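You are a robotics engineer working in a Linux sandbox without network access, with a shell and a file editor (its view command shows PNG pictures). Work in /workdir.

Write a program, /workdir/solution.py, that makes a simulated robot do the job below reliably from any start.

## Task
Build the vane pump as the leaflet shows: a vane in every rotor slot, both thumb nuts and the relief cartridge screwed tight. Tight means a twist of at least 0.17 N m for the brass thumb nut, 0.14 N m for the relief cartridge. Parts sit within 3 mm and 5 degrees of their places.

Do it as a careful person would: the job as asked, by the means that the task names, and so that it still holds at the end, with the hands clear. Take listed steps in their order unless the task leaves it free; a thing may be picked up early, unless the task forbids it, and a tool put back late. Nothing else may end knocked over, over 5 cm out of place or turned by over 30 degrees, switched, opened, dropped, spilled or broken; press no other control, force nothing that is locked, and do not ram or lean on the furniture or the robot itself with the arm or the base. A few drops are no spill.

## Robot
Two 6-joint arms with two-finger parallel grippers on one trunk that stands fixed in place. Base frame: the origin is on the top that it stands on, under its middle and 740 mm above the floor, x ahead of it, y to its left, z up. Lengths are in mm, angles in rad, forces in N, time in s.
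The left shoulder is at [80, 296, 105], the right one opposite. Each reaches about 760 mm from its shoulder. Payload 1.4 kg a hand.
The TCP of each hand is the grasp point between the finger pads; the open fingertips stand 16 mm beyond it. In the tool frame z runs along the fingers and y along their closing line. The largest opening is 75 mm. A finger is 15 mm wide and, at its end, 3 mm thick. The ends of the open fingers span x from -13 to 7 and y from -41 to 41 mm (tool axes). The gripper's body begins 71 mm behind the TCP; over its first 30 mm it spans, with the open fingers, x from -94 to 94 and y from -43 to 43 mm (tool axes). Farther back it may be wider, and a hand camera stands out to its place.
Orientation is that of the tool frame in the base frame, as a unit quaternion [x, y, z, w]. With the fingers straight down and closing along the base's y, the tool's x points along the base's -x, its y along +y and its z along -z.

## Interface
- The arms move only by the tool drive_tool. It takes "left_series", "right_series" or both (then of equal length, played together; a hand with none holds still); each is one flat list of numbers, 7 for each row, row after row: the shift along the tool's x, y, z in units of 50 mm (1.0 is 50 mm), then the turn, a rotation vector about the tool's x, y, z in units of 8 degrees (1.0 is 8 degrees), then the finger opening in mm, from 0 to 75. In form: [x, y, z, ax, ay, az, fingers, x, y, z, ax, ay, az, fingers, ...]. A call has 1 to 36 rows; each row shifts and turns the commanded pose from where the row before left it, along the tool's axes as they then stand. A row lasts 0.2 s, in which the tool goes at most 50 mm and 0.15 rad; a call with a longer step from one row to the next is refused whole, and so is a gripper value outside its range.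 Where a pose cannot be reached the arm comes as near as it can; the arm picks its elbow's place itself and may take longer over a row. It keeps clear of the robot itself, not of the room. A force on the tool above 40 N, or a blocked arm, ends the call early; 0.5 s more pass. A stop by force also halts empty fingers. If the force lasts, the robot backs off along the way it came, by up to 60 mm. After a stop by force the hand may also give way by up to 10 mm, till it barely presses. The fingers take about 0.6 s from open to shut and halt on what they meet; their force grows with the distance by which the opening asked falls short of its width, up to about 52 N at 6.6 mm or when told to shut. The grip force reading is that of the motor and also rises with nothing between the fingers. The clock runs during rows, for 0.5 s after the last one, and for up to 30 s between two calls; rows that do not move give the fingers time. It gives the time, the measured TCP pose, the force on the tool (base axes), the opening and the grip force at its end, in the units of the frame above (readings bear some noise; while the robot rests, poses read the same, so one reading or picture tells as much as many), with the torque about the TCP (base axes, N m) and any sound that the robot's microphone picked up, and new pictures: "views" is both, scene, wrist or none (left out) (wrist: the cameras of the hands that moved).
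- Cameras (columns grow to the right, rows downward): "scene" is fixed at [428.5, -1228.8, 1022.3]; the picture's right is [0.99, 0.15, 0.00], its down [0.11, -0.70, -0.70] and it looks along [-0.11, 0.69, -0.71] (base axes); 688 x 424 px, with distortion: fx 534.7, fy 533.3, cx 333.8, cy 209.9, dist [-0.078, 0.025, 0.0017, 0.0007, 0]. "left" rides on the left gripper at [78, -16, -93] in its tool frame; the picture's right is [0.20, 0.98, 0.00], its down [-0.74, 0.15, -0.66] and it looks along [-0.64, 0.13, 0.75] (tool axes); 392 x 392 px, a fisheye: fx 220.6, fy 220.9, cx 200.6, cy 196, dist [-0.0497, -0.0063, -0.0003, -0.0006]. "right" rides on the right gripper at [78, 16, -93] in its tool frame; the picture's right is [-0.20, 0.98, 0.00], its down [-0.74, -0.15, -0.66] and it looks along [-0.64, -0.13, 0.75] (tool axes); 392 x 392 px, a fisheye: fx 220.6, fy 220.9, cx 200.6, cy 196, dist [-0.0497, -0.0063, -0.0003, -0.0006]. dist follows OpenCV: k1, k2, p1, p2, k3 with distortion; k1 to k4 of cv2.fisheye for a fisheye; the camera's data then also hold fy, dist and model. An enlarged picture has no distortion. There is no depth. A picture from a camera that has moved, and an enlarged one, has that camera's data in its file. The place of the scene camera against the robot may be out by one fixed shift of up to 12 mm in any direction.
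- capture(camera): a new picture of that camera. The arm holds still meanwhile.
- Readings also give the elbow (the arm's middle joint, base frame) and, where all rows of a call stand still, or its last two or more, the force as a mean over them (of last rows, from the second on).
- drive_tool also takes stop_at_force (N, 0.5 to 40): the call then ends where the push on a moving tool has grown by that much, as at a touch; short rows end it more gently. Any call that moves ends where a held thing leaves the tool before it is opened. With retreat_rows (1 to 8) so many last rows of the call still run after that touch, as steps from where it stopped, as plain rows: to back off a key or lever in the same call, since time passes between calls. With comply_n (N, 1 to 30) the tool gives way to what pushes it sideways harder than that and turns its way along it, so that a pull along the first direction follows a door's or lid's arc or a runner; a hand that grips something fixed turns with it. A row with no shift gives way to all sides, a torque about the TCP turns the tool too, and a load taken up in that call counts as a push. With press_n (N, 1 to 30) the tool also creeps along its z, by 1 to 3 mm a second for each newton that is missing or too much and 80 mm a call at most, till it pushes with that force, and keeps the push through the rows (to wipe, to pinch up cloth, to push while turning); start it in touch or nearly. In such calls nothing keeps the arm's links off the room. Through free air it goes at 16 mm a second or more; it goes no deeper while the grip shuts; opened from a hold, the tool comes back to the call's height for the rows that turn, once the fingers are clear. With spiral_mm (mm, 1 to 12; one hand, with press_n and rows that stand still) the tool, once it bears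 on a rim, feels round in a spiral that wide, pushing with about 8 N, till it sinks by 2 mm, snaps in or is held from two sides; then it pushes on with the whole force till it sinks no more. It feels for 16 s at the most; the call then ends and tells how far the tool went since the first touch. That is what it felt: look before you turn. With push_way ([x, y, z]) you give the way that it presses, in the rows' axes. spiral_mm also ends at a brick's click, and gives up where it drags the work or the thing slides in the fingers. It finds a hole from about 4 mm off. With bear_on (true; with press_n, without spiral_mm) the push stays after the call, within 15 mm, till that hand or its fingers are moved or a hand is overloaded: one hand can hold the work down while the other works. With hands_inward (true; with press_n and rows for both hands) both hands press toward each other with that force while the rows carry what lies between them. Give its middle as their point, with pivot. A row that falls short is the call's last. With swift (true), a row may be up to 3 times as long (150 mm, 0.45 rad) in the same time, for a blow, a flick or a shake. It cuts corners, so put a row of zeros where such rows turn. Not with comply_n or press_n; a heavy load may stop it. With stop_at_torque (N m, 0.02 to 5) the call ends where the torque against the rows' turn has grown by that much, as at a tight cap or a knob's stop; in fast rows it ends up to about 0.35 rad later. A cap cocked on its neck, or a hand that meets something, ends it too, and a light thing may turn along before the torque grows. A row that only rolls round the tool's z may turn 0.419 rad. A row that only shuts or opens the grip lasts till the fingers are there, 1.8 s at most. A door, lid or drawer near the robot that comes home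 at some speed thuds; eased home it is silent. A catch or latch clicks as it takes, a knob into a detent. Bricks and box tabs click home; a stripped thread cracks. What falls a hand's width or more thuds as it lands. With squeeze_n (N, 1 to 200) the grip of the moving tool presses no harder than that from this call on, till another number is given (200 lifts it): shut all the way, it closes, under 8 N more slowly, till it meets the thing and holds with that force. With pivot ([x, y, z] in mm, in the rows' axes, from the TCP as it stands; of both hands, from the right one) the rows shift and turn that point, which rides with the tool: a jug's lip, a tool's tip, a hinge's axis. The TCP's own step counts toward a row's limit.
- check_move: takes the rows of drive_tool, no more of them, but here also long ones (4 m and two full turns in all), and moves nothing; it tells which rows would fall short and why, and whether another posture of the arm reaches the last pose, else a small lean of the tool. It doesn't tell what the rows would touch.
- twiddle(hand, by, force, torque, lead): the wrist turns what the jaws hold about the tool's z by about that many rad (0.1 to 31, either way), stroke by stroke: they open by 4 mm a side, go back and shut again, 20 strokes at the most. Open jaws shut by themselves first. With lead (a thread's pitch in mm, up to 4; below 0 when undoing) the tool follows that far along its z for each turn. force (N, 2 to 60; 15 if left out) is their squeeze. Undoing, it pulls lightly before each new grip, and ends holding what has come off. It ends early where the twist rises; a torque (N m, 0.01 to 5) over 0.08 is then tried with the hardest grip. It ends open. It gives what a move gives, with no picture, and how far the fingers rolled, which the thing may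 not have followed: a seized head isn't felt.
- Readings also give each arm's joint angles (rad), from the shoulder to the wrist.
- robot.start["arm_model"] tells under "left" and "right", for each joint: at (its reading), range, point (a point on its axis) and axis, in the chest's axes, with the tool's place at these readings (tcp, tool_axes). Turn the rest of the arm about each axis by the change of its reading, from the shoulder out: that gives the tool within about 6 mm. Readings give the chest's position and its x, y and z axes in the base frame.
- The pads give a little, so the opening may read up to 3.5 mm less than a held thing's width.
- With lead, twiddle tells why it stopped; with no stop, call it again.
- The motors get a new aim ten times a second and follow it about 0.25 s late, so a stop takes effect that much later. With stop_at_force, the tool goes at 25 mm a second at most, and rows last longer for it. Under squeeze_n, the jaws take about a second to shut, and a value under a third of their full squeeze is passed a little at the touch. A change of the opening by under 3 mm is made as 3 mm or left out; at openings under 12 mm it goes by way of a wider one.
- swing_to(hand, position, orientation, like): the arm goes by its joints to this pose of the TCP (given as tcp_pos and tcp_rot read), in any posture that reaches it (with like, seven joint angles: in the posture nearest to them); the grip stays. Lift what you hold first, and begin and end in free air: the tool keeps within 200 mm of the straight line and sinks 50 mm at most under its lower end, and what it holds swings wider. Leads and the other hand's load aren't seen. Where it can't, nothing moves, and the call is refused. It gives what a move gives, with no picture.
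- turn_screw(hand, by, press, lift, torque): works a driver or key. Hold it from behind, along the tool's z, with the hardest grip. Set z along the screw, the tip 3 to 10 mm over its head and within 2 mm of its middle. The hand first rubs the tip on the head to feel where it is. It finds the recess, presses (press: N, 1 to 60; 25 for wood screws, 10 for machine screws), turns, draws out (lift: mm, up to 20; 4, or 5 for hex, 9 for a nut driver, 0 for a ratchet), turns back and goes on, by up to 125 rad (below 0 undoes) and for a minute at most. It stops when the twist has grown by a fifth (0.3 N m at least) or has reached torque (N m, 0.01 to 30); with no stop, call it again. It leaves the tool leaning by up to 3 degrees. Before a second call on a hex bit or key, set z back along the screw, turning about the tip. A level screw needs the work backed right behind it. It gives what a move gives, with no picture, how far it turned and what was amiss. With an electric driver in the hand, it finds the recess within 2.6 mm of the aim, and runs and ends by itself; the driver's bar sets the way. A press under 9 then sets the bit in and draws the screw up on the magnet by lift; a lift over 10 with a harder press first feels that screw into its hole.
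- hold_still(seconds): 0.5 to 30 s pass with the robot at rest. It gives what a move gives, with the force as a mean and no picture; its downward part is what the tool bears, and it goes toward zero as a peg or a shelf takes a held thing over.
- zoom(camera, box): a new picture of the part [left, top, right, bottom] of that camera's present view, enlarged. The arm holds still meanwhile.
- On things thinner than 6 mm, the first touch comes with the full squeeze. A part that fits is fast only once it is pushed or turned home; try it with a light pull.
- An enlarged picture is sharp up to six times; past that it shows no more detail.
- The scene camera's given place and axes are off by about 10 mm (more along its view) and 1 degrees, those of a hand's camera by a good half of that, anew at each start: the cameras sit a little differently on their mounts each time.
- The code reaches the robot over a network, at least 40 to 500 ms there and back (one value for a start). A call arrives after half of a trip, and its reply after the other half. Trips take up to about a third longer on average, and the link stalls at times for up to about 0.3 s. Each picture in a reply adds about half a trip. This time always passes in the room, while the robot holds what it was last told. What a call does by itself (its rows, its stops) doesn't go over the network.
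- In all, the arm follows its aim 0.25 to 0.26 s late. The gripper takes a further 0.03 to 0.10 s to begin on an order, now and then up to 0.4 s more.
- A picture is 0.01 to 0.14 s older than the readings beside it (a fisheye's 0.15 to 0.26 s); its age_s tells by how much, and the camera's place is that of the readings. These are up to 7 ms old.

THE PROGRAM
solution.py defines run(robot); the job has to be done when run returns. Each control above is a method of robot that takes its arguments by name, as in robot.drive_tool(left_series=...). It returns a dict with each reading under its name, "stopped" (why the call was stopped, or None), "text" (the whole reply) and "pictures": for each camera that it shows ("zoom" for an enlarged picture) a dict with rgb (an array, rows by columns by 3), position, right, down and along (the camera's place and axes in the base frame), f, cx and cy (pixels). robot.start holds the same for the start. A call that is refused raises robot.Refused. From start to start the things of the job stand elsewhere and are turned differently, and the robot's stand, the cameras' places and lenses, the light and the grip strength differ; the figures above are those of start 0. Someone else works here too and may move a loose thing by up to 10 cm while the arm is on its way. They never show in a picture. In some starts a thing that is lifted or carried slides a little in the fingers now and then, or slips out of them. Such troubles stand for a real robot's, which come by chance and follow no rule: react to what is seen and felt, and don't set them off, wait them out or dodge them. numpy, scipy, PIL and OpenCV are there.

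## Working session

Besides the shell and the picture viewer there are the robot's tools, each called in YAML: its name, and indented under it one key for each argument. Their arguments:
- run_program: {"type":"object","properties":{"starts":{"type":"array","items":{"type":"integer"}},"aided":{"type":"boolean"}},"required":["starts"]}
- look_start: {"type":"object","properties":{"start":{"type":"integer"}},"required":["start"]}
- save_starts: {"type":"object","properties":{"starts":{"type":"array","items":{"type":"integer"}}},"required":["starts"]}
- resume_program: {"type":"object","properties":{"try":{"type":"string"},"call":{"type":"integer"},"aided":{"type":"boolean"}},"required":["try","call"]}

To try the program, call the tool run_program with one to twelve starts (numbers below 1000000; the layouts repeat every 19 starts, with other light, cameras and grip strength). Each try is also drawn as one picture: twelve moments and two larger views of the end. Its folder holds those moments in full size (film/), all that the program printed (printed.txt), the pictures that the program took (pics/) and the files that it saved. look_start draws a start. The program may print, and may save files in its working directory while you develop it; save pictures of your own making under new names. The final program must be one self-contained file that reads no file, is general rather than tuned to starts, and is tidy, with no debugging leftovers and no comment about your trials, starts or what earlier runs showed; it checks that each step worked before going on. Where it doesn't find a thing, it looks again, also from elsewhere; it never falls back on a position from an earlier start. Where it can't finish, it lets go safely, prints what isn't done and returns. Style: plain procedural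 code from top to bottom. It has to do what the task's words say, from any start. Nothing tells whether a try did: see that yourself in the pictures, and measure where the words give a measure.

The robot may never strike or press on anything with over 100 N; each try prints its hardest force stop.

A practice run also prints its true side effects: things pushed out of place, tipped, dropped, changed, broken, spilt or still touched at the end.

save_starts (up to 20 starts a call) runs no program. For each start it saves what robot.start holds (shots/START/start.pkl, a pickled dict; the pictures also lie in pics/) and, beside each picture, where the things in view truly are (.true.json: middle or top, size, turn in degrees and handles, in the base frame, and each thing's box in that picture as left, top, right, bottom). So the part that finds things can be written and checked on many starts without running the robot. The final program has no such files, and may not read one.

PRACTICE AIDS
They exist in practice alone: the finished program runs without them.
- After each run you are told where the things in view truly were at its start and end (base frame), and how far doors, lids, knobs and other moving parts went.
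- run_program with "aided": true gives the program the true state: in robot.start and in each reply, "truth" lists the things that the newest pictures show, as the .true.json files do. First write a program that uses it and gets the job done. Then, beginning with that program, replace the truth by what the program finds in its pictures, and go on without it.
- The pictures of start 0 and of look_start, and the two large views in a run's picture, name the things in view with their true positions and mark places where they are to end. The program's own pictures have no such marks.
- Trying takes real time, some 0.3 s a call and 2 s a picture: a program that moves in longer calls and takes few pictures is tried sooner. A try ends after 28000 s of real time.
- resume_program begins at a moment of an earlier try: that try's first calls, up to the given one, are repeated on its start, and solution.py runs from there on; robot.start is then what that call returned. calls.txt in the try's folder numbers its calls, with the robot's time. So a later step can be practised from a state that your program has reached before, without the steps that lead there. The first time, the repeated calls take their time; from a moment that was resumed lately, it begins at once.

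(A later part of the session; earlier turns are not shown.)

```bash
cd /workdir; cat src/g_find.py src/h_hand.py
```

```text
# ---------------------------------------------------------------- finding things

def blobs(mask, least):
    """The area and middle of each patch of the mask, largest first."""
    _, _, stats, middles = cv2.connectedComponentsWithStats(mask.astype(np.uint8))
    return [(stats[k, 4], middles[k]) for k in np.argsort(-stats[:, 4]) if k and stats[k, 4] > least]


def pumps_in(view, screens):
    """Fits the pump to each blue patch that lies before the robot."""
    centre, grain = np.array([350., 0.]), 4.
    rgb, real = top_view(view, centre, 400, 30, grain)
    r, g, b = np.moveaxis(rgb.astype(float), 2, 0)
    blue = cv2.morphologyEx((real & (b > 1.6 * r + 6) & (b > g)).astype(np.uint8), cv2.MORPH_CLOSE, np.ones((3, 3)))
    places = [centre + middle * grain - 400 for area, middle in blobs(blue, 60) if area < 2500]
    return [best_fit([(view, PUMP.shape, screens)],
                     [T for _, T in search(view, PUMP.shape, shift(*p), 60, np.arange(48) * 7.5 * DEG, 2.5, screens)],
                     (20, 20, 15, 0.04, 0.04, 0.1), (5, 3, 2, 1.3, 0.9)) for p in places[:4]]


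def leaflet_in(view, screens, T, radius):
    starts = [U for x in (-radius, radius) for _, U in
              search(view, LEAFLET.shape, T @ shift(x / 2), radius, np.arange(-7, 8) * 3 * DEG, 4., screens)]
    return best_fit([(view, LEAFLET.shape, screens)], starts, (20, 20, 10, 0.02, 0.02, 0.1), (6, 4, 3, 2, 1.5))


def wide_view(arm):
    camera = hand_pose(arm) @ arm.mount
    return look(arm, moved(camera, np.c_[rectangle(190, 190), np.full(4, 100)]))


def scene_view(points):
    return enlarge('scene', world.scene, camera_pose(world.scene), points)


def find_pump_and_leaflet():
    """Looks over the bench with all three cameras, with the arms drawn in."""
    for ahead in (0, 250, -250):
        sights = []
        for arm in world.arms:
            travel(arm, tucked(bearing_of(arm, (380, ahead))))
        for arm in world.arms:
            sights.append((wide_view(arm), screens_for(arm)))
        sights.append((scene_view(box_points(shift(450, ahead, 130), (500, 700, 260))), []))
        pumps = [found for view, screens in sights for found in pumps_in(view, screens) if found.length > 250]
        pump = max(pumps, key=lambda found: found.score, default=None)
        if pump is None or pump.score < 0.26:
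            continue
        leaflets = [leaflet_in(view, screens, levelled(pump.T) @ shift(0, 210), 80) for view, screens in sights]
        note('first', sights, pumps, leaflets)
        leaflet = max(leaflets, key=lambda found: merit(found, 800))
        if leaflet.score > 0.2:
            world.belief[:3] = *pump.T[:2, 3], yaw_of(pump.T)
            world.pump = new_thing(PUMP, pump_pose(), 30.)
            world.leaflet = new_thing(LEAFLET, levelled(leaflet.T), 40.)
            return
    raise Trouble('the pump and its leaflet were not found')


def sight_leaflet(arm):
    leaflet = world.leaflet
    travel(arm, survey_joints(bearing_of(arm, leaflet.T[:3, 3]), True))
    view = wide_view(arm)
    found = leaflet_in(view, screens_for(arm, leaflet), leaflet.T, 40)
    note('leaflet', arm, view, found, leaflet.T)
    if found.score > 0.2:
        leaflet.T, leaflet.doubt = levelled(found.T), 10.


# What is looked for on the bench: the kind, how many there are, the least score of its fit, the area
# (mm²) of its patch, and by how much that is redder, bluer and brighter than the bench (as logarithms).
SOUGHT = [(PLATE, 1, 0.3, (1200, 7000), lambda red, blue, light: (red > 0.12) & (blue < -0.12)),
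          (NUT, 2, 0.23, (130, 1400), lambda red, blue, light: (red > 0.1) & (blue < -0.17)),
          (LYING_CARTRIDGE, 1, 0.28, (130, 2200), lambda red, blue, light: (red > 0.55) & (blue > -0.2)),
          (HOLDER, 1, 0.39, (5000, 17000), lambda red, blue, light: (red > 0.07) & (blue > -0.2)),
          (BLOCK, 1, 0.52, (1200, 5000), lambda red, blue, light: (red > 0.07) & (blue > 0.02) & (light > 0.05)),
          (RING, 1, 0.38, (1800, 11000), lambda red, blue, light: (red < 0.3) & (light < -0.5)),
          (ROTOR, 1, 0.36, (600, 4500), lambda red, blue, light: (red > 0.04) & (red < 0.35) & (blue > 0.02) | (light < -0.45)),
          (COVER, 1, 0.37, (1200, 7500), lambda red, blue, light: (blue - red > 0.1) & (light > -0.6))]
BENCH, CELL = 700, 3.5  # the half width of the bench as it is mapped round an arm, and the map's grain


def survey_joints(swing, far):
    return np.array([swing, -0.4, 1.4, 1.42, 0, 0]) if far else tucked(swing)


def missing(kind):
    number = next(number for sought, number, *_ in SOUGHT if sought.name == kind.name)
    return number - len(things_of(kind))


def bench_map(arm, view):
    """The places of the bench as this view shows them from above, their tints, and which of them show."""
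    centre = view.T[:2, 3] + 300 * unit(view.T[:2, 2])
    rgb, real = top_view(view, centre, BENCH, 10, CELL)
    ticks = (np.arange(len(real)) - len(real) // 2) * CELL
    places = np.dstack([*np.meshgrid(centre[0] + ticks, centre[1] + ticks), np.full(real.shape, 10.)])
    real &= (project(view, places)[..., 1] < 0.7 * len(view.rgb)) & (norm(places - view.T[:3, 3], axis=2) < 950)
    real &= np.min([norm(places - a.base, axis=2) for a in world.arms], axis=0) < 850
    tall = [placed(t.T, unmarked(t.kind.shape)) for t in world.things if t.kind in (PUMP, LEAFLET) or t.fitted]
    behind = np.zeros_like(real)
    behind[real] = hidden(view.T[:3, 3], places[real] - 6 * UP, joined(screens_for(arm)[0], *tall).solids)
    real &= cv2.dilate(behind.astype(np.uint8), np.ones((5, 5))) == 0
    filled = np.where(real[..., None], rgb, np.median(rgb[real], axis=0) if real.any() else 0).astype(np.uint8)
    bench = cv2.medianBlur(filled, 61) + 6.
    red, green, blue = np.moveaxis(np.log((filled + 6.) / bench), 2, 0)
    return places, (red - green, blue - green, green), real & (bench[..., 1] > 1.02 * bench[..., ::2].max(2))


def identify(arm, kind, place):
    """Fits a thing of this kind, turned any way, to an enlarged picture of the place."""
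    T, radius = shift(*place[:2], kind.rest), 12 + kind.radius / 3
    view = look(arm, box_points(shift(*place), (2 * kind.radius + radius, 2 * kind.radius + radius, 30)))
    screens = screens_for(arm)
    grain = max(kind.radius / 50, 1.5 * norm(view.T[:3, 3] - place) / view.f)
    turns = np.arange(0, kind.period, 2 * grain / kind.radius)
    starts = [U @ spin for _, U in search(view, kind.shape, T, radius, turns, grain, screens) for spin in kind.spins]
    spread = (5, 5, 3 + arm.doubt / 3, 0.1 if kind.upright else 0.02, 0.02, 0.1)
    found = best_fit([(view, kind.shape, screens)], starts, spread, (7, 5, 3, 2, 1.3, 0.9, 0.7))
    note('? ' + kind.name, arm, view, found, T)
    return view, found


def spot_things(arm):
    """Looks for the missing things from where the arm is."""
    wide = wide_view(arm)
    note('wide', arm, wide, Record(T=np.eye(4), score=0, length=0), np.eye(4))
    places, tints, real = bench_map(arm, wide)
    for kind, _, score, (least, most), has_tint in SOUGHT:
        mask = cv2.morphologyEx((has_tint(*tints) & real).astype(np.uint8), cv2.MORPH_CLOSE, np.ones((3, 3)))
        mask = cv2.morphologyEx(mask, cv2.MORPH_OPEN, np.ones((2, 2)))
        for area, middle in blobs(mask, least / CELL ** 2):
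            place = places[round(middle[1]), round(middle[0])]
            taken = any(norm(t.T[:2, 3] - place[:2]) < 0.5 * t.kind.radius + 12 + 25 * (t.kind is kind)
                        for t in world.things[2:])
            if area * CELL ** 2 > most or taken or not missing(kind):
                continue
            view, found = identify(arm, kind, place)
            if found.score > score and found.length > 150:
                doubt = 2 + arm.doubt + norm(view.T[:3, 3] - place) / 50
                new_thing(kind, levelled(found.T, kind.rest), doubt)


def survey(arm, kinds):
    """Looks all round till none of these kinds is missing."""
    for far, swing in product((False, True), (0.3, -0.5, -1.3, -2., 1.1)):
        q = survey_joints(arm.side * swing, far)
        if any(map(missing, kinds)) and gaps(arm, q, room_for(arm)).min() > MARGIN and route(arm, q) is not None:
            travel(arm, q)
            spot_things(arm)


def count_vanes(arm, holder):
    """Notes the vanes that stand in the holder. It looks from more sides while some are missing."""
    for rolls in ((0, 0.8, -0.8), (1.6, 0.8), (-1.6, -0.8)):
        if (len(things_of(VANE)) < 8 and go_to_view(arm, holder.T[:3, 3], 230, rolls)
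                and sight_thing(arm, holder, 20, 0.1)):
            view = look(arm, points_of(holder, 20))
            for S in IN_POCKET:
                known = any(np.allclose(S[:, 3], vane.seat[:, 3]) for vane in vanes_in(holder))
                if not known and vane_shows(view, holder.T @ S, True):
                    vane = new_thing(VANE, holder.T @ S, 0.)
                    vane.holder, vane.seat, vane.rest, vane.seen_by = holder, S, S[2, 3], arm


def prepare(robot):
    world.robot, world.things, world.last_seen, world.scene = robot, [], None, robot.start['pictures']['scene']
    world.arms = [new_arm('left', 1, robot.start), new_arm('right', -1, robot.start)]
    believe(np.r_[0, 0, 0, USUAL_ERRORS, USUAL_ERRORS], np.diag(np.r_[40, 40, 0.1, ERROR_SPREAD, ERROR_SPREAD] ** 2))
    take_reading(robot.start)


def ready_arms():
    for arm in world.arms:
        travel(arm, raised(arm, true_joints(arm), 25))
        travel(arm, tucked(arm.read[0]))
        calibrate_mount(arm)


# ---------------------------------------------------------------- taking hold and letting go
# A grasp holds G, the tool's pose in the frame of the thing, the thing's width there, and a price.

TILTS = np.array([0, 10, -10, 20, -20, 28, -28, 35, -35, 40, -40, 44, -44]) * DEG


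def opening_for(width, spare):
    return min(75., max(13., width + 2 * spare))


def grasps_of(kind, tilts=TILTS, makeshift=False):
    """Grasps, each with a price for being tilted or off the thing's middle line."""
    grips = kind.makeshift if makeshift else [(0, turn, kind.width) for turn in kind.turns]
    return [Record(G=shift(x, 0, kind.tip + 5.7 * abs(sin(tilt))) @ rot_z(turn) @ DOWN @ rot_y(tilt) @ shift(0, 0, -16),
                   price=0.3 * (tilt != 0) + abs(x) / 20 + abs(wrap(turn, PI)) * (kind.turns is FLANKS),
                   width=width, seat=None)
            for (x, turn, width), tilt in product(grips, tilts)]


def strain(arm, poses, least):
    """A price for the postures that these tool poses call for; None if a joint has less than least to spare."""
    price = 0
    for T in poses:
        q = joints_for(arm, T) if T[2, 2] < -0.5 else [np.nan]
        spare = slack(arm, q)
        if spare < least:
            return None
        awkward = 0.1 * abs(q[5]) + 6 * max(0, 0.06 - spare) + max(0, 0.7 - q[2]) + 2 * (PI - tilt_of(T))
        price = max(price, awkward + failures_near(arm, q))
    return price


def cheapest(arm, options, spare, but, least, hover=False):
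    """Yields those options in which the arm clears the table, and all else by least, the cheapest first.

    The fingers are open by spare on each side. With least below zero, a joint may be at its stop.
    """
    priced = [(strain(arm, option.poses, 0.012 if least > 0 else -0.008), option) for option in options]
    rooms = {width: room_for(arm, opening_for(width, spare), but, 0) for width in {option.width for option in options}}
    for price, option in sorted(((p + option.price, option) for p, option in priced if p is not None), key=lambda o: o[0]):
        postures = [joints_for(arm, T) for T in option.poses] + [backed(arm, option.poses[0])] * hover
        free = np.min([gaps(arm, q, rooms[option.width]) for q in postures], axis=0)
        if free[0] < min(least, 0.3) or free[1:].min() < least:
            continue
        from_robot = gaps(arm, postures[0], rooms[option.width], 5)[[1, 2, 3, -1]].min()
        if from_robot > 55 or permitted(arm, option.poses[0], opening_for(option.width, spare)):
            yield Record(price=price, G=option.G, width=option.width, seat=option.seat)


def takes(arm, thing, T, grasps):
    """Yields the grasps by which the arm can take the thing when it is at T."""
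    T = T if thing.rest is None else levelled(T, thing.rest)
    options = [Record(**vars(g), poses=[T @ g.G, T @ g.G @ shift(0, 0, -22), shift(0, 0, 14) @ T @ g.G]) for g in grasps]
    return cheapest(arm, options, 7, [thing, thing.holder], 3, hover=True)


def puts(arm, thing, seats, rise, grasps, least=0.5):
    """Yields the grasps and seats for which the arm can lower the thing from rise onto the seat."""
    heights = [shift(0, 0, h) for h in np.linspace(thing.kind.drop, rise, 3)]
    options = [Record(G=g.G, price=g.price, width=g.width, seat=seat, poses=[H @ seat @ g.G for H in heights])
               for g, seat in product(grasps, seats)]
    return cheapest(arm, options, 4, [thing] + things_of(HOLDER) * (thing.kind is VANE), least)


def present_grasp(arm):
    return Record(G=inv(arm.held.in_hand), width=arm.held.gripped + 1, price=0)


def park(arm):
    """Draws the arm in and turns it away from the other."""
    for swing in (0.5, 0.9, 0.1, 1.3):
        q = tucked(arm.side * swing)
        if distance(q, true_joints(arm)) < 25:
            return
        if gaps(arm, q, room_for(arm)).min() > MARGIN and route(arm, q) is not None:
            return travel(arm, q)


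def pick(arm, thing, grasp):
    """Takes the thing by the grasp and lifts it."""
    name, G = thing.kind.name, grasp.G
    anchor(arm)
    arm.failures.append(joints_for(arm, thing.T @ G))
    travel(arm, backed(arm, thing.T @ G), opening_for(grasp.width, 7))
    before = thing.T
    if not sight_thing(arm, thing, 8 + thing.doubt):
        sight_or_lose(arm, thing, 35)
    if norm((thing.T - before)[:2, 3]) > 9 and not any(takes(arm, thing, thing.T, [grasp])):
        raise Trouble('the %s lies otherwise than it seemed' % name)
    T = thing.T @ G
    line(arm, T @ shift(0, 0, -22), 12)
    line(arm, shift(0, 0, 2) @ T, 7, start=T @ shift(0, 0, -22))
    sight_or_lose(arm, thing, 4, 0.04)
    T = thing.T @ G
    miss = settle(arm, joints_for(arm, T), (0, 0, 14), (1.3, 0.9, 0.025, 0.025))
    if miss > 3:
        raise Trouble('the fingers did not get round the ' + name)
    set_grip(arm, 0, squeeze_n=200)
    in_hand = inv(hand_pose(arm)) @ thing.T
    note('picked', name, 'miss %.1f' % miss, twist(in_hand @ G), 'width', arm.width, world.reply[arm.name + '_gripper_force'])
    if abs(arm.width - grasp.width + 1) > min(2 + grasp.width / 12, 0.5 * grasp.width):
        thing.doubt = 15.
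        raise Trouble('the fingers did not close on the ' + name)
    arm.held, thing.gripped, thing.in_hand, thing.holder = thing, arm.width, shift(0, -in_hand[1, 3]) @ in_hand, None
    if thing.rest is None:
        line(arm, shift(0, 0, thing.kind.entry + 10) @ T, 5)
    else:
        line(arm, shift(0, 0, 14) @ T, 5)
        line(arm, tool_pose(arm, backed(arm, T, 12)), 15)
    sight_held(arm, known=False, least=0.2)
    arm.failures.pop()


def release(arm):
    """Notes that the held thing is no longer in the hand, and returns it."""
    thing, arm.held = arm.held, None
    thing.T, thing.in_hand = hand_pose(arm) @ thing.in_hand, None
    return thing


def lift(arm, rise):
    line(arm, tool_pose(arm, raised(arm, true_joints(arm), rise)), 8)


def let_go(arm, rise):
    """Opens the fingers a little and draws them up and away."""
    width = release(arm).gripped + 1
    send(arm, [arm.read + arm.bias])
    set_grip(arm, opening_for(width, 4))
    lift(arm, rise)


def height_over(arm, seat):
    return (hand_pose(arm) @ arm.held.in_hand)[2, 3] - seat[2, 3]


def dip_step(arm, q, depth):
    """The step from the joint angles q that lowers the held thing by depth.

    The shoulder does it alone, which leaves the thing in line; close to the base the wrist has to help.
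    """
    frames = link_poses(arm, q)
    point = (frames[6] @ arm.held.in_hand @ arm.held.kind.turned)[:3, 3]
    J = np.array([np.cross(F[:3, 1], point - F[:3, 3]) for F in (frames[1], frames[3])]).T
    steep = norm(J[:2, 0]) < -0.36 * J[2, 0]
    shoulder, wrist = (-depth / J[2, 0], 0) if steep else np.linalg.lstsq(J, -depth * UP, rcond=None)[0]
    return np.array([0, shoulder, 0, wrist, 0, 0])


def dip(arm, depth):
    return nudge(arm, dip_step(arm, true_joints(arm), depth), rows=4)


def dip_till_borne(arm, seat):
    stalls = 0
    while stalls < 2 and (before := height_over(arm, seat)) > -7:
        dip(arm, 6 + 3 * stalls)
        stalls = stalls + 1 if before - height_over(arm, seat) < 2.5 else 0
        note('dip', before, height_over(arm, seat), world.reply[arm.name + '_contact_force'])


def lower_to(arm, seat, height, step=5.):
    """Moves the held thing straight up or down to that height over its seat."""
    tool = seat @ inv(arm.held.in_hand)
    line(arm, shift(0, 0, height) @ tool, step, start=shift(0, 0, height_over(arm, seat)) @ tool)


def carry_over(arm, seat, height):
    arm.held.holder = None
    travel(arm, joints_for(arm, shift(0, 0, height) @ seat @ inv(arm.held.in_hand)))


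def line_up(arm, seat, height, gap):
    """Brings the held thing to where a dip by gap leaves it so high over its seat."""
    T = shift(0, 0, height) @ seat @ inv(arm.held.in_hand)
    q = joints_for(arm, T)
    if slack(arm, q) < -0.015:
        raise Trouble('the seat of the %s is out of reach' % arm.held.kind.name)
    q -= dip_step(arm, q, gap)
    if distance(q, true_joints(arm)) > 9:
        line(arm, tool_pose(arm, q), 5)
    return settle(arm, q, (arm.held.in_hand @ arm.held.kind.turned)[:3, 3], arm.held.kind.tolerance)


def sight_seat(arm, holder, S):
    """Measures anew where the place S of the holder's frame is, from higher up if need be."""
    for _ in range(3):
        if sight_pump(arm) if holder is world.pump else sight_thing(arm, holder, 5):
            return holder.T @ S
        lift(arm, 20)
    raise Trouble('the %s does not show' % holder.kind.name)


def offer(arm, holder, S, entry):
    """Lines the held thing up over the holder's seat S and dips it past the height entry. Returns the seat."""
    arm.held.holder, arm.held.seat = holder, S
    for _ in range(4):
        sight_held(arm)
        seat, before = sight_seat(arm, holder, S), arm.read
        miss = line_up(arm, seat, entry, 3.5)
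        note('lined', 'miss %.1f' % miss, twist(inv(seat) @ hand_pose(arm) @ arm.held.in_hand), 'moved %.1f' % distance(before, arm.read))
        if distance(before, arm.read) < 1.5:
            break
    if miss > 4:
        raise Trouble('the %s does not come in line with its seat' % arm.held.kind.name)
    dip(arm, height_over(arm, seat) - entry + 6)
    note('dipped', twist(inv(seat) @ hand_pose(arm) @ arm.held.in_hand), 'entry', entry, world.reply[arm.name + '_contact_force'])
    return seat


def insert(arm, holder, S, entry, depth):
    """Brings the held thing into its seat, from the height entry down to depth.

    Tells whether it has gone in. If not, it is lifted again.
    """
    seat, last = offer(arm, holder, S, entry), entry - 0.5
    while depth + 2.3 < (height := height_over(arm, seat)) < last - 1:
        if entry - depth < 11:
            dip(arm, height - depth + 1.5)
        else:
            lower_to(arm, seat, max(height - 15, depth - 1.5))
        note('lowered', twist(inv(seat) @ hand_pose(arm) @ arm.held.in_hand), world.reply[arm.name + '_contact_force'])
        last = height
    if height > depth + 2.3:
        lower_to(arm, seat, entry + 9)
    return height <= depth + 2.3


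def set_down(arm, seat):
    """Puts the held thing on the table, or a vane into a pocket of the holder."""
    thing = arm.held
    carry_over(arm, seat, 30)
    if thing.kind is VANE:
        holder = things_of(HOLDER)[0]
        S = inv(holder.T) @ seat
        if not any(insert(arm, holder, S, 8, 0) for _ in range(3)):
            raise Trouble('the vane does not go into a pocket')
    else:
        sight_held(arm, least=0)
        lower_to(arm, seat, 8, 8)
        dip_till_borne(arm, seat)
    note('set down', twist(inv(seat) @ hand_pose(arm) @ thing.in_hand))
    let_go(arm, 30)
    thing.rest, thing.doubt, thing.seen_by = seat[2, 3], 3., arm


def free_seats(arm, thing):
    """Yields, for each free place that is well within this arm's reach, the ways the thing may stand there."""
    if thing.kind is VANE:
        for holder, S in product(things_of(HOLDER), IN_POCKET):
            if all(norm((holder.T @ S - vane.T)[:3, 3]) > 15 or vane is arm.held for vane in things_of(VANE)):
                yield [holder.T @ S, holder.T @ S @ rot_z(PI)]
        return
    planes = room_for(arm, but=[thing]).planes
    for r, a in product((300, 260, 340, 220, 380, 420), np.arange(80, -50, -10) * DEG):
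        spot = np.r_[arm.base[:2] + r * np.array([cos(a), -arm.side * sin(a)]), thing.kind.rest]
        if (spot @ planes[:3] + planes[3]).reshape(-1, len(BEARINGS)).max(1)[1:].min() > thing.kind.radius + 25:
            yield [shift(*spot) @ rot_z(yaw) for yaw in np.arange(0, 2 * PI, PI / 4 if thing.kind.period < PI else PI / 8)]


def put_back(arm):
    """Sets the held thing down at a free place nearby."""
    thing, here = arm.held, hand_pose(arm)[:2, 3]
    for seats in sorted(free_seats(arm, thing), key=lambda seats: norm(seats[0][:2, 3] - here)):
        for put in puts(arm, thing, seats, 30, [present_grasp(arm)], -1):
            if route(arm, joints_for(arm, shift(0, 0, 30) @ put.seat @ put.G)) is not None:
                return set_down(arm, put.seat)
    raise Trouble('there is no place to put the %s down' % thing.kind.name)
```

```bash
cd /workdir; cat src/i_job.py src/j_screw.py src/k_run.py
```

```text
# ---------------------------------------------------------------- fetching parts

PRESS = 40.  # the soft arm presses with a few newtons when it is sent so far below what it touches


def loose(kind):
    return [thing for thing in things_of(kind) if not thing.fitted]


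def make_way(arm):
    """Parks the other arm, and lets this one learn its errors if it hasn't yet."""
    park(other_arm(arm))
    if arm.doubt > 10:
        calibrate_arm(arm)


def look_for(kind):
    """The loose things of this kind. If none is known, it looks where a thing was last lost, and then all round."""
    for arm, all_round in product((world.main, world.helper), (False, True)):
        if not loose(kind):
            make_way(arm)
            if all_round:
                survey(arm, [kind])
            elif world.last_seen is not None and go_to_view(arm, world.last_seen, 330):
                spot_things(arm)
    if not loose(kind):
        raise Trouble('the %s is nowhere to be seen' % kind.name)
    return loose(kind)


def approach(arm, thing):
    """Makes sure where the thing and its neighbours are before the hand comes near. Tells whether it could."""
    if thing.seen_by is arm and thing.doubt < 4:
        return True
    make_way(arm)
    if not go_to_view(arm, thing.T[:3, 3], 230):
        return False
    if not sight_thing(arm, thing, 25 + thing.doubt, 0.2):
        if norm((hand_pose(arm) @ arm.mount - thing.T)[:3, 3]) > 370:
            return False
        lose(thing)
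        raise Trouble('the %s is not where it was' % thing.kind.name)
    for other in world.things[2:]:
        if other.doubt > 4 and other.holder is None and norm((other.T - thing.T)[:2, 3]) < 90 + other.kind.radius:
            sight_thing(arm, other, 15 + other.doubt, 0.2)
    return True


def onward_grasps(thing, holder, seats):
    """The grasps by which the main arm can bring the thing onto one of the holder's seats."""
    seats, grasps = [holder.T @ S for S in seats], grasps_of(thing.kind, (0,) if thing.kind is NUT else TILTS)
    return [put for grasp in grasps for put in islice(puts(world.main, thing, seats, thing.kind.entry + 12, [grasp]), 1)]


def plan_relay(mover, thing, onward, makeshift):
    """How the mover is to take the thing and set it down, so that the main arm can use one of the grasps onward."""
    grasps = list(islice(takes(mover, thing, thing.T, grasps_of(thing.kind, TILTS, makeshift)), 8))
    plans = []
    for seats in free_seats(world.main, thing) if grasps else ():
        for put in islice(puts(mover, thing, seats, 30, grasps, 8), 24):
            for take in islice(takes(world.main, thing, put.seat, onward), 1):
                plans.append(Record(price=put.price + take.price + 0.6 * (mover is world.helper), mover=mover, put=put))
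        if len(plans) > 20:
            break
    return min(plans, key=lambda plan: plan.price, default=None)


def fingertips_on(arm, thing, lean, roll):
    """The tool's pose for the shut fingertips to touch the middle of the thing's top."""
    top = thing.T[:3, 3] + corners_of(thing.kind.shape)[:, 2].max() * UP
    return shift(*top) @ rot_z(bearing_of(arm, top)) @ rot_y(-lean) @ rot_z(roll) @ DOWN @ shift(0, 0, -16)


def drag(arm, thing):
    """Draws a thing that is too far to grip toward the arm, by pressing on its top. Tells whether it could try."""
    room = room_for(arm, 0, [thing], 0)
    pull = shift(*(-90 * unit((thing.T[:3, 3] - arm.base) * [1, 1, 0])))
    for lean, roll in product(np.arange(0.5, 1.25, 0.05), (0, 1.2, -1.2, 1.57, -1.57)):
        T = fingertips_on(arm, thing, lean, roll)
        postures = [joints_for(arm, U @ T) for U in (shift(0, 0, 45), np.eye(4), pull)]
        if all(slack(arm, q) > 0.15 and gaps(arm, q, room).min() > 4 for q in postures):
            break
    else:
        return False
    note('drag', lean, roll, postures[1])
    make_way(arm)
    anchor(arm)
    travel(arm, postures[0], 0)
    sight_or_lose(arm, thing, 8 + thing.doubt)
    T = fingertips_on(arm, thing, lean, roll)
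    line(arm, shift(0, 0, 8) @ T, 8)
    line(arm, shift(0, 0, -PRESS) @ T, 4, start=shift(0, 0, 8) @ T)
    note('pressed', twist(inv(T) @ hand_pose(arm)), world.reply[arm.name + '_contact_force'])
    line(arm, pull @ shift(0, 0, -PRESS) @ T, 5, start=shift(0, 0, -PRESS) @ T)
    note('dragged', twist(inv(pull @ T) @ hand_pose(arm)), world.reply[arm.name + '_contact_force'])
    line(arm, pull @ shift(0, 0, 45) @ T, 8, start=pull @ shift(0, 0, -PRESS) @ T)
    thing.T, thing.doubt = blend(thing.T, pull @ thing.T, 0.6), 25.
    return True


def relay(thing, onward):
    """Has one of the arms move the thing to where the main arm can take it by one of the grasps onward."""
    for makeshift in (False, True):
        for arm in world.arms:
            park(arm)
        plans = [plan_relay(mover, thing, onward, makeshift) for mover in world.arms]
        for mover in [plan.mover for plan in sorted(filter(None, plans), key=lambda plan: plan.price)]:
            approach(mover, thing.holder or thing)
            plan = plan_relay(mover, thing, onward, makeshift)
            if plan:
                note('relay', thing.kind.name, mover.name, 'tilt', 180 - tilt_of(plan.put.G) / DEG, plan.put.width, joints_for(mover, thing.T @ plan.put.G), plan.put.seat[:3, 3])
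                pick(mover, thing, plan.put)
                set_down(mover, plan.put.seat)
                return make_way(world.main)
    nearest = min(world.arms, key=lambda arm: norm(thing.T[:3, 3] - arm.base))
    if norm(thing.T[:3, 3] - nearest.base) > 560 and thing.holder is None and drag(nearest, thing):
        return
    if thing.seen_by is world.helper or not approach(world.helper, thing.holder or thing):
        raise Trouble('no arm can fetch the ' + thing.kind.name)


def fetch(thing, holder, seats):
    """Gets the thing into the main hand, by a grasp that serves for one of the holder's seats."""
    arm = world.main
    make_way(arm)
    onward = onward_grasps(thing, holder, seats)
    for _ in range(4):
        if thing.seen_by is not world.helper or any(takes(arm, thing, thing.T, onward)):
            approach(arm, thing.holder or thing)
        for take in takes(arm, thing, thing.T, onward):
            note('plan', thing.kind.name, 'tilt', 180 - tilt_of(take.G) / DEG, joints_for(arm, thing.T @ take.G), joints_for(arm, take.seat @ take.G))
            make_way(arm)
            return pick(arm, thing, take)
        relay(thing, onward)
    raise Trouble('the %s does not come within reach' % thing.kind.name)


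# ---------------------------------------------------------------- fitting parts

def fitted(kind):
    return [thing for thing in things_of(kind) if thing.fitted]


def fitted_at(kind, S):
    return next((thing for thing in fitted(kind) if norm((thing.seat - S)[:2, 3]) < 5), None)


def vane_height(view, seat):
    """How far a vane stands out of its slot, judged by how long it looks."""
    x, _, z = moved(inv(seat), view.T[:3, 3]) - 24 * UP
    along = np.arange(-18, 18, 0.25)
    red = colours_at(view, seat, [(a, 0, 23.7) for a in along]) @ [1, -2, 1]
    beyond = along[red < 0.6 * np.median(red[abs(along) < 3])]
    return (beyond[beyond > 0].min(initial=18) - beyond[beyond < 0].max(initial=-18) - 11) * z / max(abs(x), 0.3 * z)


def height_on_seat(thing):
    """Measures how high over its seat the thing sits. It is lost if it isn't there."""
    arm, kind = world.main, thing.kind
    seat = sight_seat(arm, thing.holder, thing.seat)
    view = look(arm, np.r_[points_of(thing, 4), points_of(thing, 4) + kind.entry * UP])
    if kind is VANE:
        found = Record(T=shift(0, 0, max(vane_height(view, seat), 0)) @ seat, score=vane_shows(view, seat, False), length=0)
    else:
        starts = [shift(0, 0, h) @ seat @ spin for h in np.arange(0, kind.entry + 2, 2.5) for spin in kind.spins]
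        found = best_fit([(view, kind.shape, screens_for(arm, thing))], starts, (1.5, 0.7, 2, 0.02, 0.02, 0.03))
    note('seated ' + kind.name, arm, view, found, seat)
    if found.score < 0.28:
        lose(thing)
        raise Trouble('the %s is not on its seat' % kind.name)
    thing.T, thing.rest = found.T, None
    return (inv(seat) @ found.T)[2, 3]


def leave_on_seat():
    """Lets the held thing go and checks that it sits on its seat. If it sits too high, it counts as loose."""
    thing = world.main.held
    let_go(world.main, 22 + thing.kind.entry / 2)
    thing.kind, thing.seat = thing.kind.upright or thing.kind, thing.seat @ thing.kind.turned
    height = height_on_seat(thing)
    if height > thing.kind.proud:
        thing.holder = None
        raise Trouble('the %s has stuck %.0f mm over its seat' % (thing.kind.name, height))
    thing.fitted = True


def fit_part(thing, holder, seats):
    """Fetches the thing and puts it on one of the holder's seats."""
    arm, kind = world.main, thing.kind
    seats = [S @ inv(kind.turned) for S in seats]
    fetch(thing, holder, seats)
    for _ in range(6):
        put = next(puts(arm, thing, [holder.T @ S for S in seats], kind.entry + 12, [present_grasp(arm)], -1), None)
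        if put is None:
            raise Trouble('the %s cannot be fitted as it sits in the fingers' % kind.name)
        S = min(seats, key=lambda S: norm(holder.T @ S - put.seat))
        carry_over(arm, put.seat, kind.entry + 12)
        if insert(arm, holder, S, kind.entry, kind.drop):
            return leave_on_seat()
        if kind is ROTOR:  # its square bore fits the shaft only at every second slot
            seats = [S @ rot_z(a) for a in (-PI / 4, PI / 4)]
    raise Trouble('the %s does not go into its place' % kind.name)


def stack(kind, height):
    """Puts a part on the pump at that height, over the studs or the shaft."""
    if not fitted(kind):
        fit_part(look_for(kind)[0], world.pump, [shift(0, 0, height) @ rot_z(a) for a in np.arange(0, 6, kind.period)])


def loose_vanes():
    """The vanes that are still to be fitted."""
    if not loose(VANE):
        holder = look_for(HOLDER)[0]
        holder.doubt = max(holder.doubt, 5)
        for arm in (world.main, world.helper):
            if not loose(VANE) and approach(arm, holder):
                count_vanes(arm, holder)
    if not loose(VANE):
        raise Trouble('no more vanes are to be seen')
    return loose(VANE)


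def fit_vane(number):
    """Puts a vane into one of the rotor's empty slots, so that the others stay easy to fill."""
    if len(fitted(VANE)) >= number:
        return
    rotor, vanes = fitted(ROTOR)[0], loose_vanes()
    vanes = [vane for vane in vanes if vane.rest is None] or vanes
    slots = [[S, S @ rot_z(PI)] for S in IN_SLOT if not fitted_at(VANE, S)]
    slots = [seats for seats in slots if vanes[0].rest is not None or norm((seats[0] - vanes[0].seat)[:2, 3]) < 5]
    make_way(world.main)
    onward = [onward_grasps(vanes[0], rotor, seats) for seats in slots]
    best = [[next(takes(world.main, vane, vane.T, grasps), None) for grasps in onward] for vane in vanes]
    prices = np.array([[take.price if take else 99 for take in row] for row in best])
    i, j = min(zip(*linear_sum_assignment(prices)), key=lambda pair: prices[pair])
    fit_part(vanes[i], rotor, slots[j])


# ---------------------------------------------------------------- screwing
# The hand stands upright over the thing and turns it in strokes; its yaw falls as it tightens.

def hand_at(thing, yaw, sink=0.):
    G = grasps_of(thing.kind, (0,))[0].G if thing.in_hand is None else inv(thing.in_hand)
    return shift(*thing.T[:3, 3] - sink * UP) @ rot_z(yaw) @ G


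def joints_at(arm, thing, yaw, sink=0.):
    """The joint angles for hand_at. The hand leans a little where the wrist would meet its stop."""
    T = hand_at(thing, yaw, sink)
    spare = slack(arm, joints_for(arm, T) * [1, 1, 1, 1, 1, 0])
    return joints_for(arm, leant(arm, T, np.clip(0.03 - 0.7 * spare, 0, 0.08)))


def stroke_yaws(arm, thing):
    """The yaws of the longest stroke for which the open hand has room."""
    room = room_for(arm, opening_for(thing.kind.width, 7), [thing], 0)
    best, run = [], []
    for yaw in np.arange(4 * PI, 0, -0.12):
        q = joints_at(arm, thing, yaw)
        run = run + [yaw] if slack(arm, q) > 0.03 and gaps(arm, q, room).min() > 2 else []
        best = max(best, run, key=len)
    if len(best) < 10:
        raise Trouble('the hand has no room to turn the ' + thing.kind.name)
    return np.array(best)


def turn_through(arm, thing, yaws, sink=0., **options):
    return follow(arm, [joints_at(arm, thing, yaw, sink) for yaw in yaws], **options)


def yaws_passed(arm, thing, yaws):
    now = yaw_of(hand_pose(arm) @ inv(hand_at(thing, 0)))
    return int(abs(wrap(yaws - now)).argmin())


def run_down(arm, thing, yaws):
    """Makes a stroke. Tells whether the thing came to bear."""
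    near = (inv(thing.holder.T @ thing.seat) @ thing.T)[2, 3] < 2.8
    try:
        turn_through(arm, thing, yaws, 1.5, **{'stop_at_torque': 0.1} if near else {})
    except Trouble as trouble:
        note('stroke stopped', trouble, world.reply[arm.name + '_ft_torque'])
        return True
    note('stroke', near, (inv(thing.holder.T @ thing.seat) @ thing.T)[2, 3], world.reply[arm.name + '_ft_torque'], world.reply[arm.name + '_contact_force'])
    return world.reply[arm.name + '_ft_torque'][2] > 0.2


def open_round(arm, thing):
    send(arm, [arm.read + arm.bias])
    set_grip(arm, opening_for(thing.kind.width, 7))
    anchor(arm)


def turn_back(arm, thing, yaws, first):
    """Turns the open hand to the yaw number first, and centres it on the thing."""
    now = yaws_passed(arm, thing, yaws)
    turn_through(arm, thing, [*yaws[first:now][::-1], *yaws[now:first], yaws[first], yaws[first]])
    sight_or_lose(arm, thing, 4)
    settle(arm, joints_at(arm, thing, yaws[first]), (0, 0, 14), (1.5, 1.3, 0.035, 0.2), 4)


def close_on(arm, thing, squeeze):
    send(arm, [arm.aim], 0, squeeze_n=squeeze)
    if abs(arm.width - thing.kind.width + 1) > 3:
        raise Trouble('the fingers did not close on the ' + thing.kind.name)


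def twist_felt(arm, thing, yaw):
    return turn_through(arm, thing, [yaw] * 2)[arm.name + '_ft_torque'][2]


def tighten(arm, thing, yaw):
    """Turns on by small steps with the hardest grip. Returns the twist that was reached, less the joint's friction."""
    friction = min(np.mean([twist_felt(arm, thing, yaw - step) for step in (0.04, 0.07, 0.1)]), 0.1)
    close_on(arm, thing, 200)
    felt, most = [], 0
    for step in np.arange(0.13, 0.9, 0.035):
        felt.append(twist_felt(arm, thing, yaw - step) - friction)
        most = max(most, sum(felt[-3:]) / 3)
        if most > 2 * thing.kind.tight:
            break
    note('tighten', friction, np.array(felt))
    return most


def screw_home(arm, thing, yaws):
    """With the open hand round the thing, runs it down and tightens it."""
    rolls = [abs(joints_at(arm, thing, yaw)[5] - 0.4) for yaw in yaws[:-8]]
    easy, bears = int(np.argmin(rolls)), False
    for _ in range(int(60 / np.ptp(yaws)) + 4):
        turn_back(arm, thing, yaws, easy if bears else 0)
        if bears:
            tight, bears = tighten(arm, thing, yaws[easy]) > 1.4 * thing.kind.tight, False
        else:
            close_on(arm, thing, 30)
            tight, bears = False, run_down(arm, thing, yaws[1:])
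        open_round(arm, thing)
        if tight:
            return
    raise Trouble('the %s does not get tight' % thing.kind.name)


def screw_tight(thing):
    """Screws a thing that stands on its thread down to its seat."""
    arm = world.main
    make_way(arm)
    thing.T = thing.holder.T @ thing.seat
    yaws = stroke_yaws(arm, thing)
    travel(arm, raised(arm, joints_at(arm, thing, yaws[0]), 35), opening_for(thing.kind.width, 7))
    height_on_seat(thing)
    line(arm, tool_pose(arm, joints_at(arm, thing, yaws[0])), 6)
    screw_home(arm, thing, yaws)
    lift(arm, 30)
    if height_on_seat(thing) > 2.5:
        raise Trouble('the %s has not gone all the way down' % thing.kind.name)


def start_nut(S):
    """Sets a nut on its stud and turns it till a pull shows that the thread has caught."""
    arm, pump = world.main, world.pump
    nut = min(look_for(NUT), key=lambda nut: norm(nut.T[:3, 3] - arm.base))
    fetch(nut, pump, [S @ rot_z(a) for a in NUT.turns])
    for _ in range(4):
        nut.T = pump.T @ shift(0, 0, NUT.drop) @ S
        yaws = stroke_yaws(arm, nut)
        start = S @ rot_z(yaws[0] - yaw_of(pump.T))
        carry_over(arm, pump.T @ start, NUT.entry + 12)
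        seat = offer(arm, pump, start, NUT.entry)
        nut.T = shift(0, 0, height_over(arm, seat)) @ seat
        turn_through(arm, nut, yaws[1:], 1.5)
        before = height_over(arm, seat)
        dip(arm, -7)
        note('pulled', before, height_over(arm, seat))
        if height_over(arm, seat) < before + 2.5 and holds(arm):
            return leave_on_seat()
        lift(arm, 10)
    raise Trouble('the thread of the thumb nut does not catch')


def fit_nut(x):
    S = shift(x, 0, COVER_TOP)
    if not fitted_at(NUT, S):
        start_nut(S)
    screw_tight(fitted_at(NUT, S))


def fit_cartridge():
    if not fitted(CARTRIDGE):
        seats = [shift(PORT_X, 0, PORT_FOOT) @ rot_z(k * PI / 8) for k in range(16)]
        fit_part(look_for(CARTRIDGE)[0], world.pump, seats)
    screw_tight(fitted(CARTRIDGE)[0])


# ---------------------------------------------------------------- the job

def look_round():
    """Finds the pump, chooses the arm that builds it, and finds the parts."""
    if not world.things:
        find_pump_and_leaflet()
    world.main, world.helper = sorted(world.arms, key=lambda arm: norm(arm.base - world.pump.T[:3, 3]))
    make_way(world.main)
    sight_leaflet(world.main)
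    kinds = [kind for kind, *_ in SOUGHT]
    for arm in (world.main, world.helper):
        if any(map(missing, kinds)):
            make_way(arm)
            survey(arm, kinds)


def free_hand(arm):
    """After trouble: empties the hand without dropping anything, and draws it clear."""
    anchor(arm)
    thing = arm.held
    if thing is None:
        if arm.grip == 0:
            set_grip(arm, arm.width + 14)
        if hand_pose(arm)[2, 3] < 140:
            lift(arm, 35)
        return
    if thing.holder is not None and holds(arm):
        seat = thing.holder.T @ thing.seat
        lower_to(arm, seat, thing.kind.entry + 12)
        if height_over(arm, seat) > thing.kind.entry + 4:
            thing.holder = None
    if thing.holder is not None and thing.holder.kind is not HOLDER:
        leave_on_seat()
    elif holds(arm):
        put_back(arm)
    else:
        lose(release(arm))
        lift(arm, 35)


def attempt(step, *arguments):
    """Does a step, and does it again after trouble. Tells whether it worked."""
    for again in range(7):
        try:
            for arm in world.arms if again else ():
                free_hand(arm)
            step(*arguments)
            return True
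        except (Trouble, world.robot.Refused, ValueError) as trouble:
            note('TROUBLE', trouble)
            print('Trouble: %s.' % trouble)
    return False


def withdraw():
    for arm in world.arms:
        free_hand(arm)
    for arm in world.arms:
        park(arm)


def lay_down():
    """The last resort: lowers what a hand still holds till it is borne, and lets it go there."""
    for arm in world.arms:
        if arm.held is not None:
            anchor(arm)
            dip_till_borne(arm, shift(0, 0, arm.held.kind.rest))
            let_go(arm, 35)


STEPS = [('getting the arms ready', ready_arms), ('finding the parts', look_round),
         ('port plate', stack, PLATE, BODY_TOP), ('rotor', stack, ROTOR, PLATE_TOP), ('cam ring', stack, RING, PLATE_TOP),
         *[('vane %d' % number, fit_vane, number) for number in range(1, 9)], ('cover', stack, COVER, RING_TOP),
         ('first thumb nut', fit_nut, -STUD_X), ('second thumb nut', fit_nut, STUD_X), ('relief cartridge', fit_cartridge)]


def run(robot):
    prepare(robot)
    to_do = list(STEPS)
    while to_do and attempt(*to_do[0][1:]):
        to_do.pop(0)
    if not attempt(withdraw):
        attempt(lay_down)
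    print('Not done: %s.' % ', '.join(name for name, *_ in to_do) if to_do else 'The pump is built.')
```

```bash
cd /workdir; cat dev/wrapper.py dev/run.py dev/build.py dev/ed.py
```

```text
exec(open('/workdir/dev/run.py').read())
run=guarded(_run)
# shared by development programs
import sys,os,glob,pickle,time,json,traceback
for _f in sorted(glob.glob('/workdir/src/*.py')): exec(compile(open(_f).read(),_f,'exec'),globals())
import types;_m=types.ModuleType('recmod');_m.Record=Record;Record.__module__='recmod';sys.modules['recmod']=_m
np.set_printoptions(precision=2,suppress=True,linewidth=220)
START=int(os.getcwd().split('start')[-1].split('_')[0]) if 'start' in os.getcwd() else -1
_log=open('log.txt','w') if START>=0 else sys.stdout
def log(*a): print('%6.1f'%getattr(world,'reply',{}).get('clock',0),*a,file=_log,flush=True)
KEEP=[];REC=[];NV=[0]
def pack(view): return dict(rgb=cv2.imencode('.png',view.rgb)[1],T=view.T,f=view.f,centre=view.centre)
def keep(tag,view,arm,**kw):
    NV[0]+=1
    with open('keep.pkl','ab') as f:
        pickle.dump(dict(tag=tag,n=NV[0],view=pack(view),h=arm.name,hand=hand_pose(arm),read=arm.read,play=arm.play,mount=arm.mount,width=arm.width,belief=world.belief,
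          things=[(t.kind.name,t.T,t.doubt) for t in world.things],truth=world.reply.get('truth'),clock=world.reply['clock'],**kw),f)
def dump(**kw): pickle.dump(dict(rec=REC,**kw),open('data.pkl','wb'))
def truthT(t): return pose([t['centre'][0],t['centre'][1],t['foot_top_z'][0]],(0,0,t['yaw']*DEG))
def dt(A,B): return twist(inv(A)@B)*[1,1,1,57.3,57.3,57.3]
def note(tag,*a):
    if tag=='first':
        sights,pumps,leaflets=a
        log('pumps',[('%.2f'%p.score,int(p.length),p.T[:3,3].round(),round(yaw_of(p.T)/DEG)) for p in pumps])
        log('leafs',[('%.2f'%p.score,int(p.length),p.T[:3,3].round(),round(yaw_of(p.T)/DEG)) for p in leaflets])
        for (v,_),arm in zip(sights,world.arms+world.arms): keep('first',v,arm)
    elif len(a)==4 and hasattr(a[1],'rgb'):
        arm,view,found,T=a
        keep(tag,view,arm,T=found.T,T0=T,score=found.score)
        log('#%d'%NV[0],tag,arm.name[0],'f%d'%view.f,'score %.2f'%found.score,'len %d'%found.length,dt(T,found.T))
    elif tag=='red': log('red',*a) if 1.08<a[1]<1.25 or 4<a[0]<16 and a[1]<1.25 else None
    else: log(tag,*a)
_send=send
def send(arm,aims,grip=None,**o):
    r0,a0=arm.read,arm.aim
    r=_send(arm,aims,grip,**o)
    REC.append(dict(h=arm.name,a0=a0,aims=np.array(aims),r0=r0,r1=arm.read,heading=arm.heading,clock=r['clock'],o=o,F=r[arm.name+'_contact_force'],held=arm.held is not None))
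    if r['stopped']: log('STOPPED',r['stopped'])
    return r
def start_things(n):
    out={}
    for f in glob.glob(f'/workdir/shots/{n%19}/pics/*.true.json'):
        for t in json.load(open(f))['things']: out[(t['name'],tuple(t.get('centre',t.get('top',[]))))]=t
    return list(out.values())
def guarded(body):
    def run(robot):
        try: body(robot)
        except Exception: log(traceback.format_exc());print(traceback.format_exc()[-700:])
        log('cpu',time.process_time());dump()
    return run
class Counting:
    def __init__(s,robot,n=0): s.r=robot;s.n=n;s.start=robot.start;s.Refused=robot.Refused
    def __getattr__(s,k):
        f=getattr(s.r,k)
        def g(**kw):
            s.n+=1
            return f(**kw)
        return g
ALLK={k:v for k,v in globals().items() if isinstance(v,Record) and hasattr(v,'blocks')}
class Pk(pickle.Pickler):
    def persistent_id(s,o):
        if isinstance(o,Counting): return 'robot'
        if isinstance(o,Record):
            for k,v in ALLK.items():
                if o is v: return k
def checkpoint(name,**kw):
    with open(f'ck_{name}.pkl','wb') as f: Pk(f).dump((vars(world),world.robot.n,kw))
    log('CHECKPOINT',name,'call',world.robot.n)
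def restore(robot,path):
    class Un(pickle.Unpickler):
        def persistent_load(s,k): return robot if k=='robot' else ALLK[k]
    w,robot.n,kw=Un(open('/workdir/runs/'+path,'rb')).load()
    vars(world).update(w);log('restored',robot.start['clock'],world.reply['clock'])
    return Record(**kw)
def guarded(body):
    def run(robot):
        try: body(Counting(robot))
        except Exception: log(traceback.format_exc());print(traceback.format_exc()[-500:])
        log('cpu',time.process_time());dump()
    return run
def truth_of(name): return [(t['centre'],t['yaw'],t['tilt']) for t in world.reply.get('truth',{}).get('things',[]) if name in t['name']] if isinstance(world.reply.get('truth'),dict) else [(t['centre'],t['yaw'],t['tilt']) for t in world.reply.get('truth') or [] if name in t['name']]

_attempt=attempt;_run=run;NSTEP=[0]
def attempt(step,*a):
    checkpoint('s%d'%NSTEP[0]);log('STEP',NSTEP[0],step.__name__,[getattr(x,'name',x) for x in a]);NSTEP[0]+=1
    return _attempt(step,*a)
_note=note
def note(tag,*a):
    _note(tag,*a)
    if tag=='TROUBLE': log('   ',' < '.join('%s:%d'%(f.name,f.lineno) for f in traceback.extract_tb(a[0].__traceback__)[::-1]))
def go_on(robot,path,last=99):
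    restore(robot,path);k=NSTEP[0]=int(path.split('_s')[-1][:-4])
    for name,*st in STEPS[k:last+1]:
        if not attempt(*st): print('Not done',name);break
    attempt(withdraw)
class Abort(Exception): pass
NT=[0];LIMIT=dict(troubles=8,clock=3400)
_note2=note
def note(tag,*a):
    _note2(tag,*a)
    NT[0]+=tag=='TROUBLE'
    if NT[0]>=LIMIT['troubles'] or world.reply['clock']>LIMIT['clock']: raise Abort('dev abort')
"""Builds the self-contained program from src/."""
import glob,re,ast,sys
src=''.join(open(f).read() for f in sorted(glob.glob('/workdir/src/*.py')))
src=re.sub(r'\n\ndef note\(\*_\):\n    pass\n','',src)
tree=ast.parse(src);drop=set()
for n in ast.walk(tree):
    if isinstance(n,ast.Expr) and isinstance(n.value,ast.Call) and getattr(n.value.func,'id','')=='note':
        drop|=set(range(n.lineno,n.end_lineno+1))
out=''.join(l for i,l in enumerate(src.splitlines(True),1) if i not in drop)
out=re.sub(r'\n{4,}','\n\n\n',out)
ast.parse(out)
assert 'note(' not in out
open(sys.argv[1] if len(sys.argv)>1 else '/workdir/dev/final.py','w').write(out)
print(len(out.splitlines()),'lines; longest',max(map(len,out.splitlines())))
def sub(f,a,b,n=1):
    p='/workdir/src/'+f+'.py';s=open(p).read()
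    assert s.count(a)>=1,('not found',f,a[:60])
    assert n!=1 or s.count(a)==1,('ambiguous',f,a[:60])
    open(p,'w').write(s.replace(a,b))
def swap(f,name,new):
    """replaces the function name by the text new"""
    import re
    p='/workdir/src/'+f+'.py';s=open(p).read()
    m=re.search(r'^def %s\(.*?(?=^\S|\Z)'%name,s,re.S|re.M) 
    a=m.start();m2=re.compile(r'\n\n\n(?=\S)|\n*\Z').search(s,a)
    open(p,'w').write(s[:a]+new.strip('\n')+s[m2.start():] if new else s[:a]+s[m2.end():])
```

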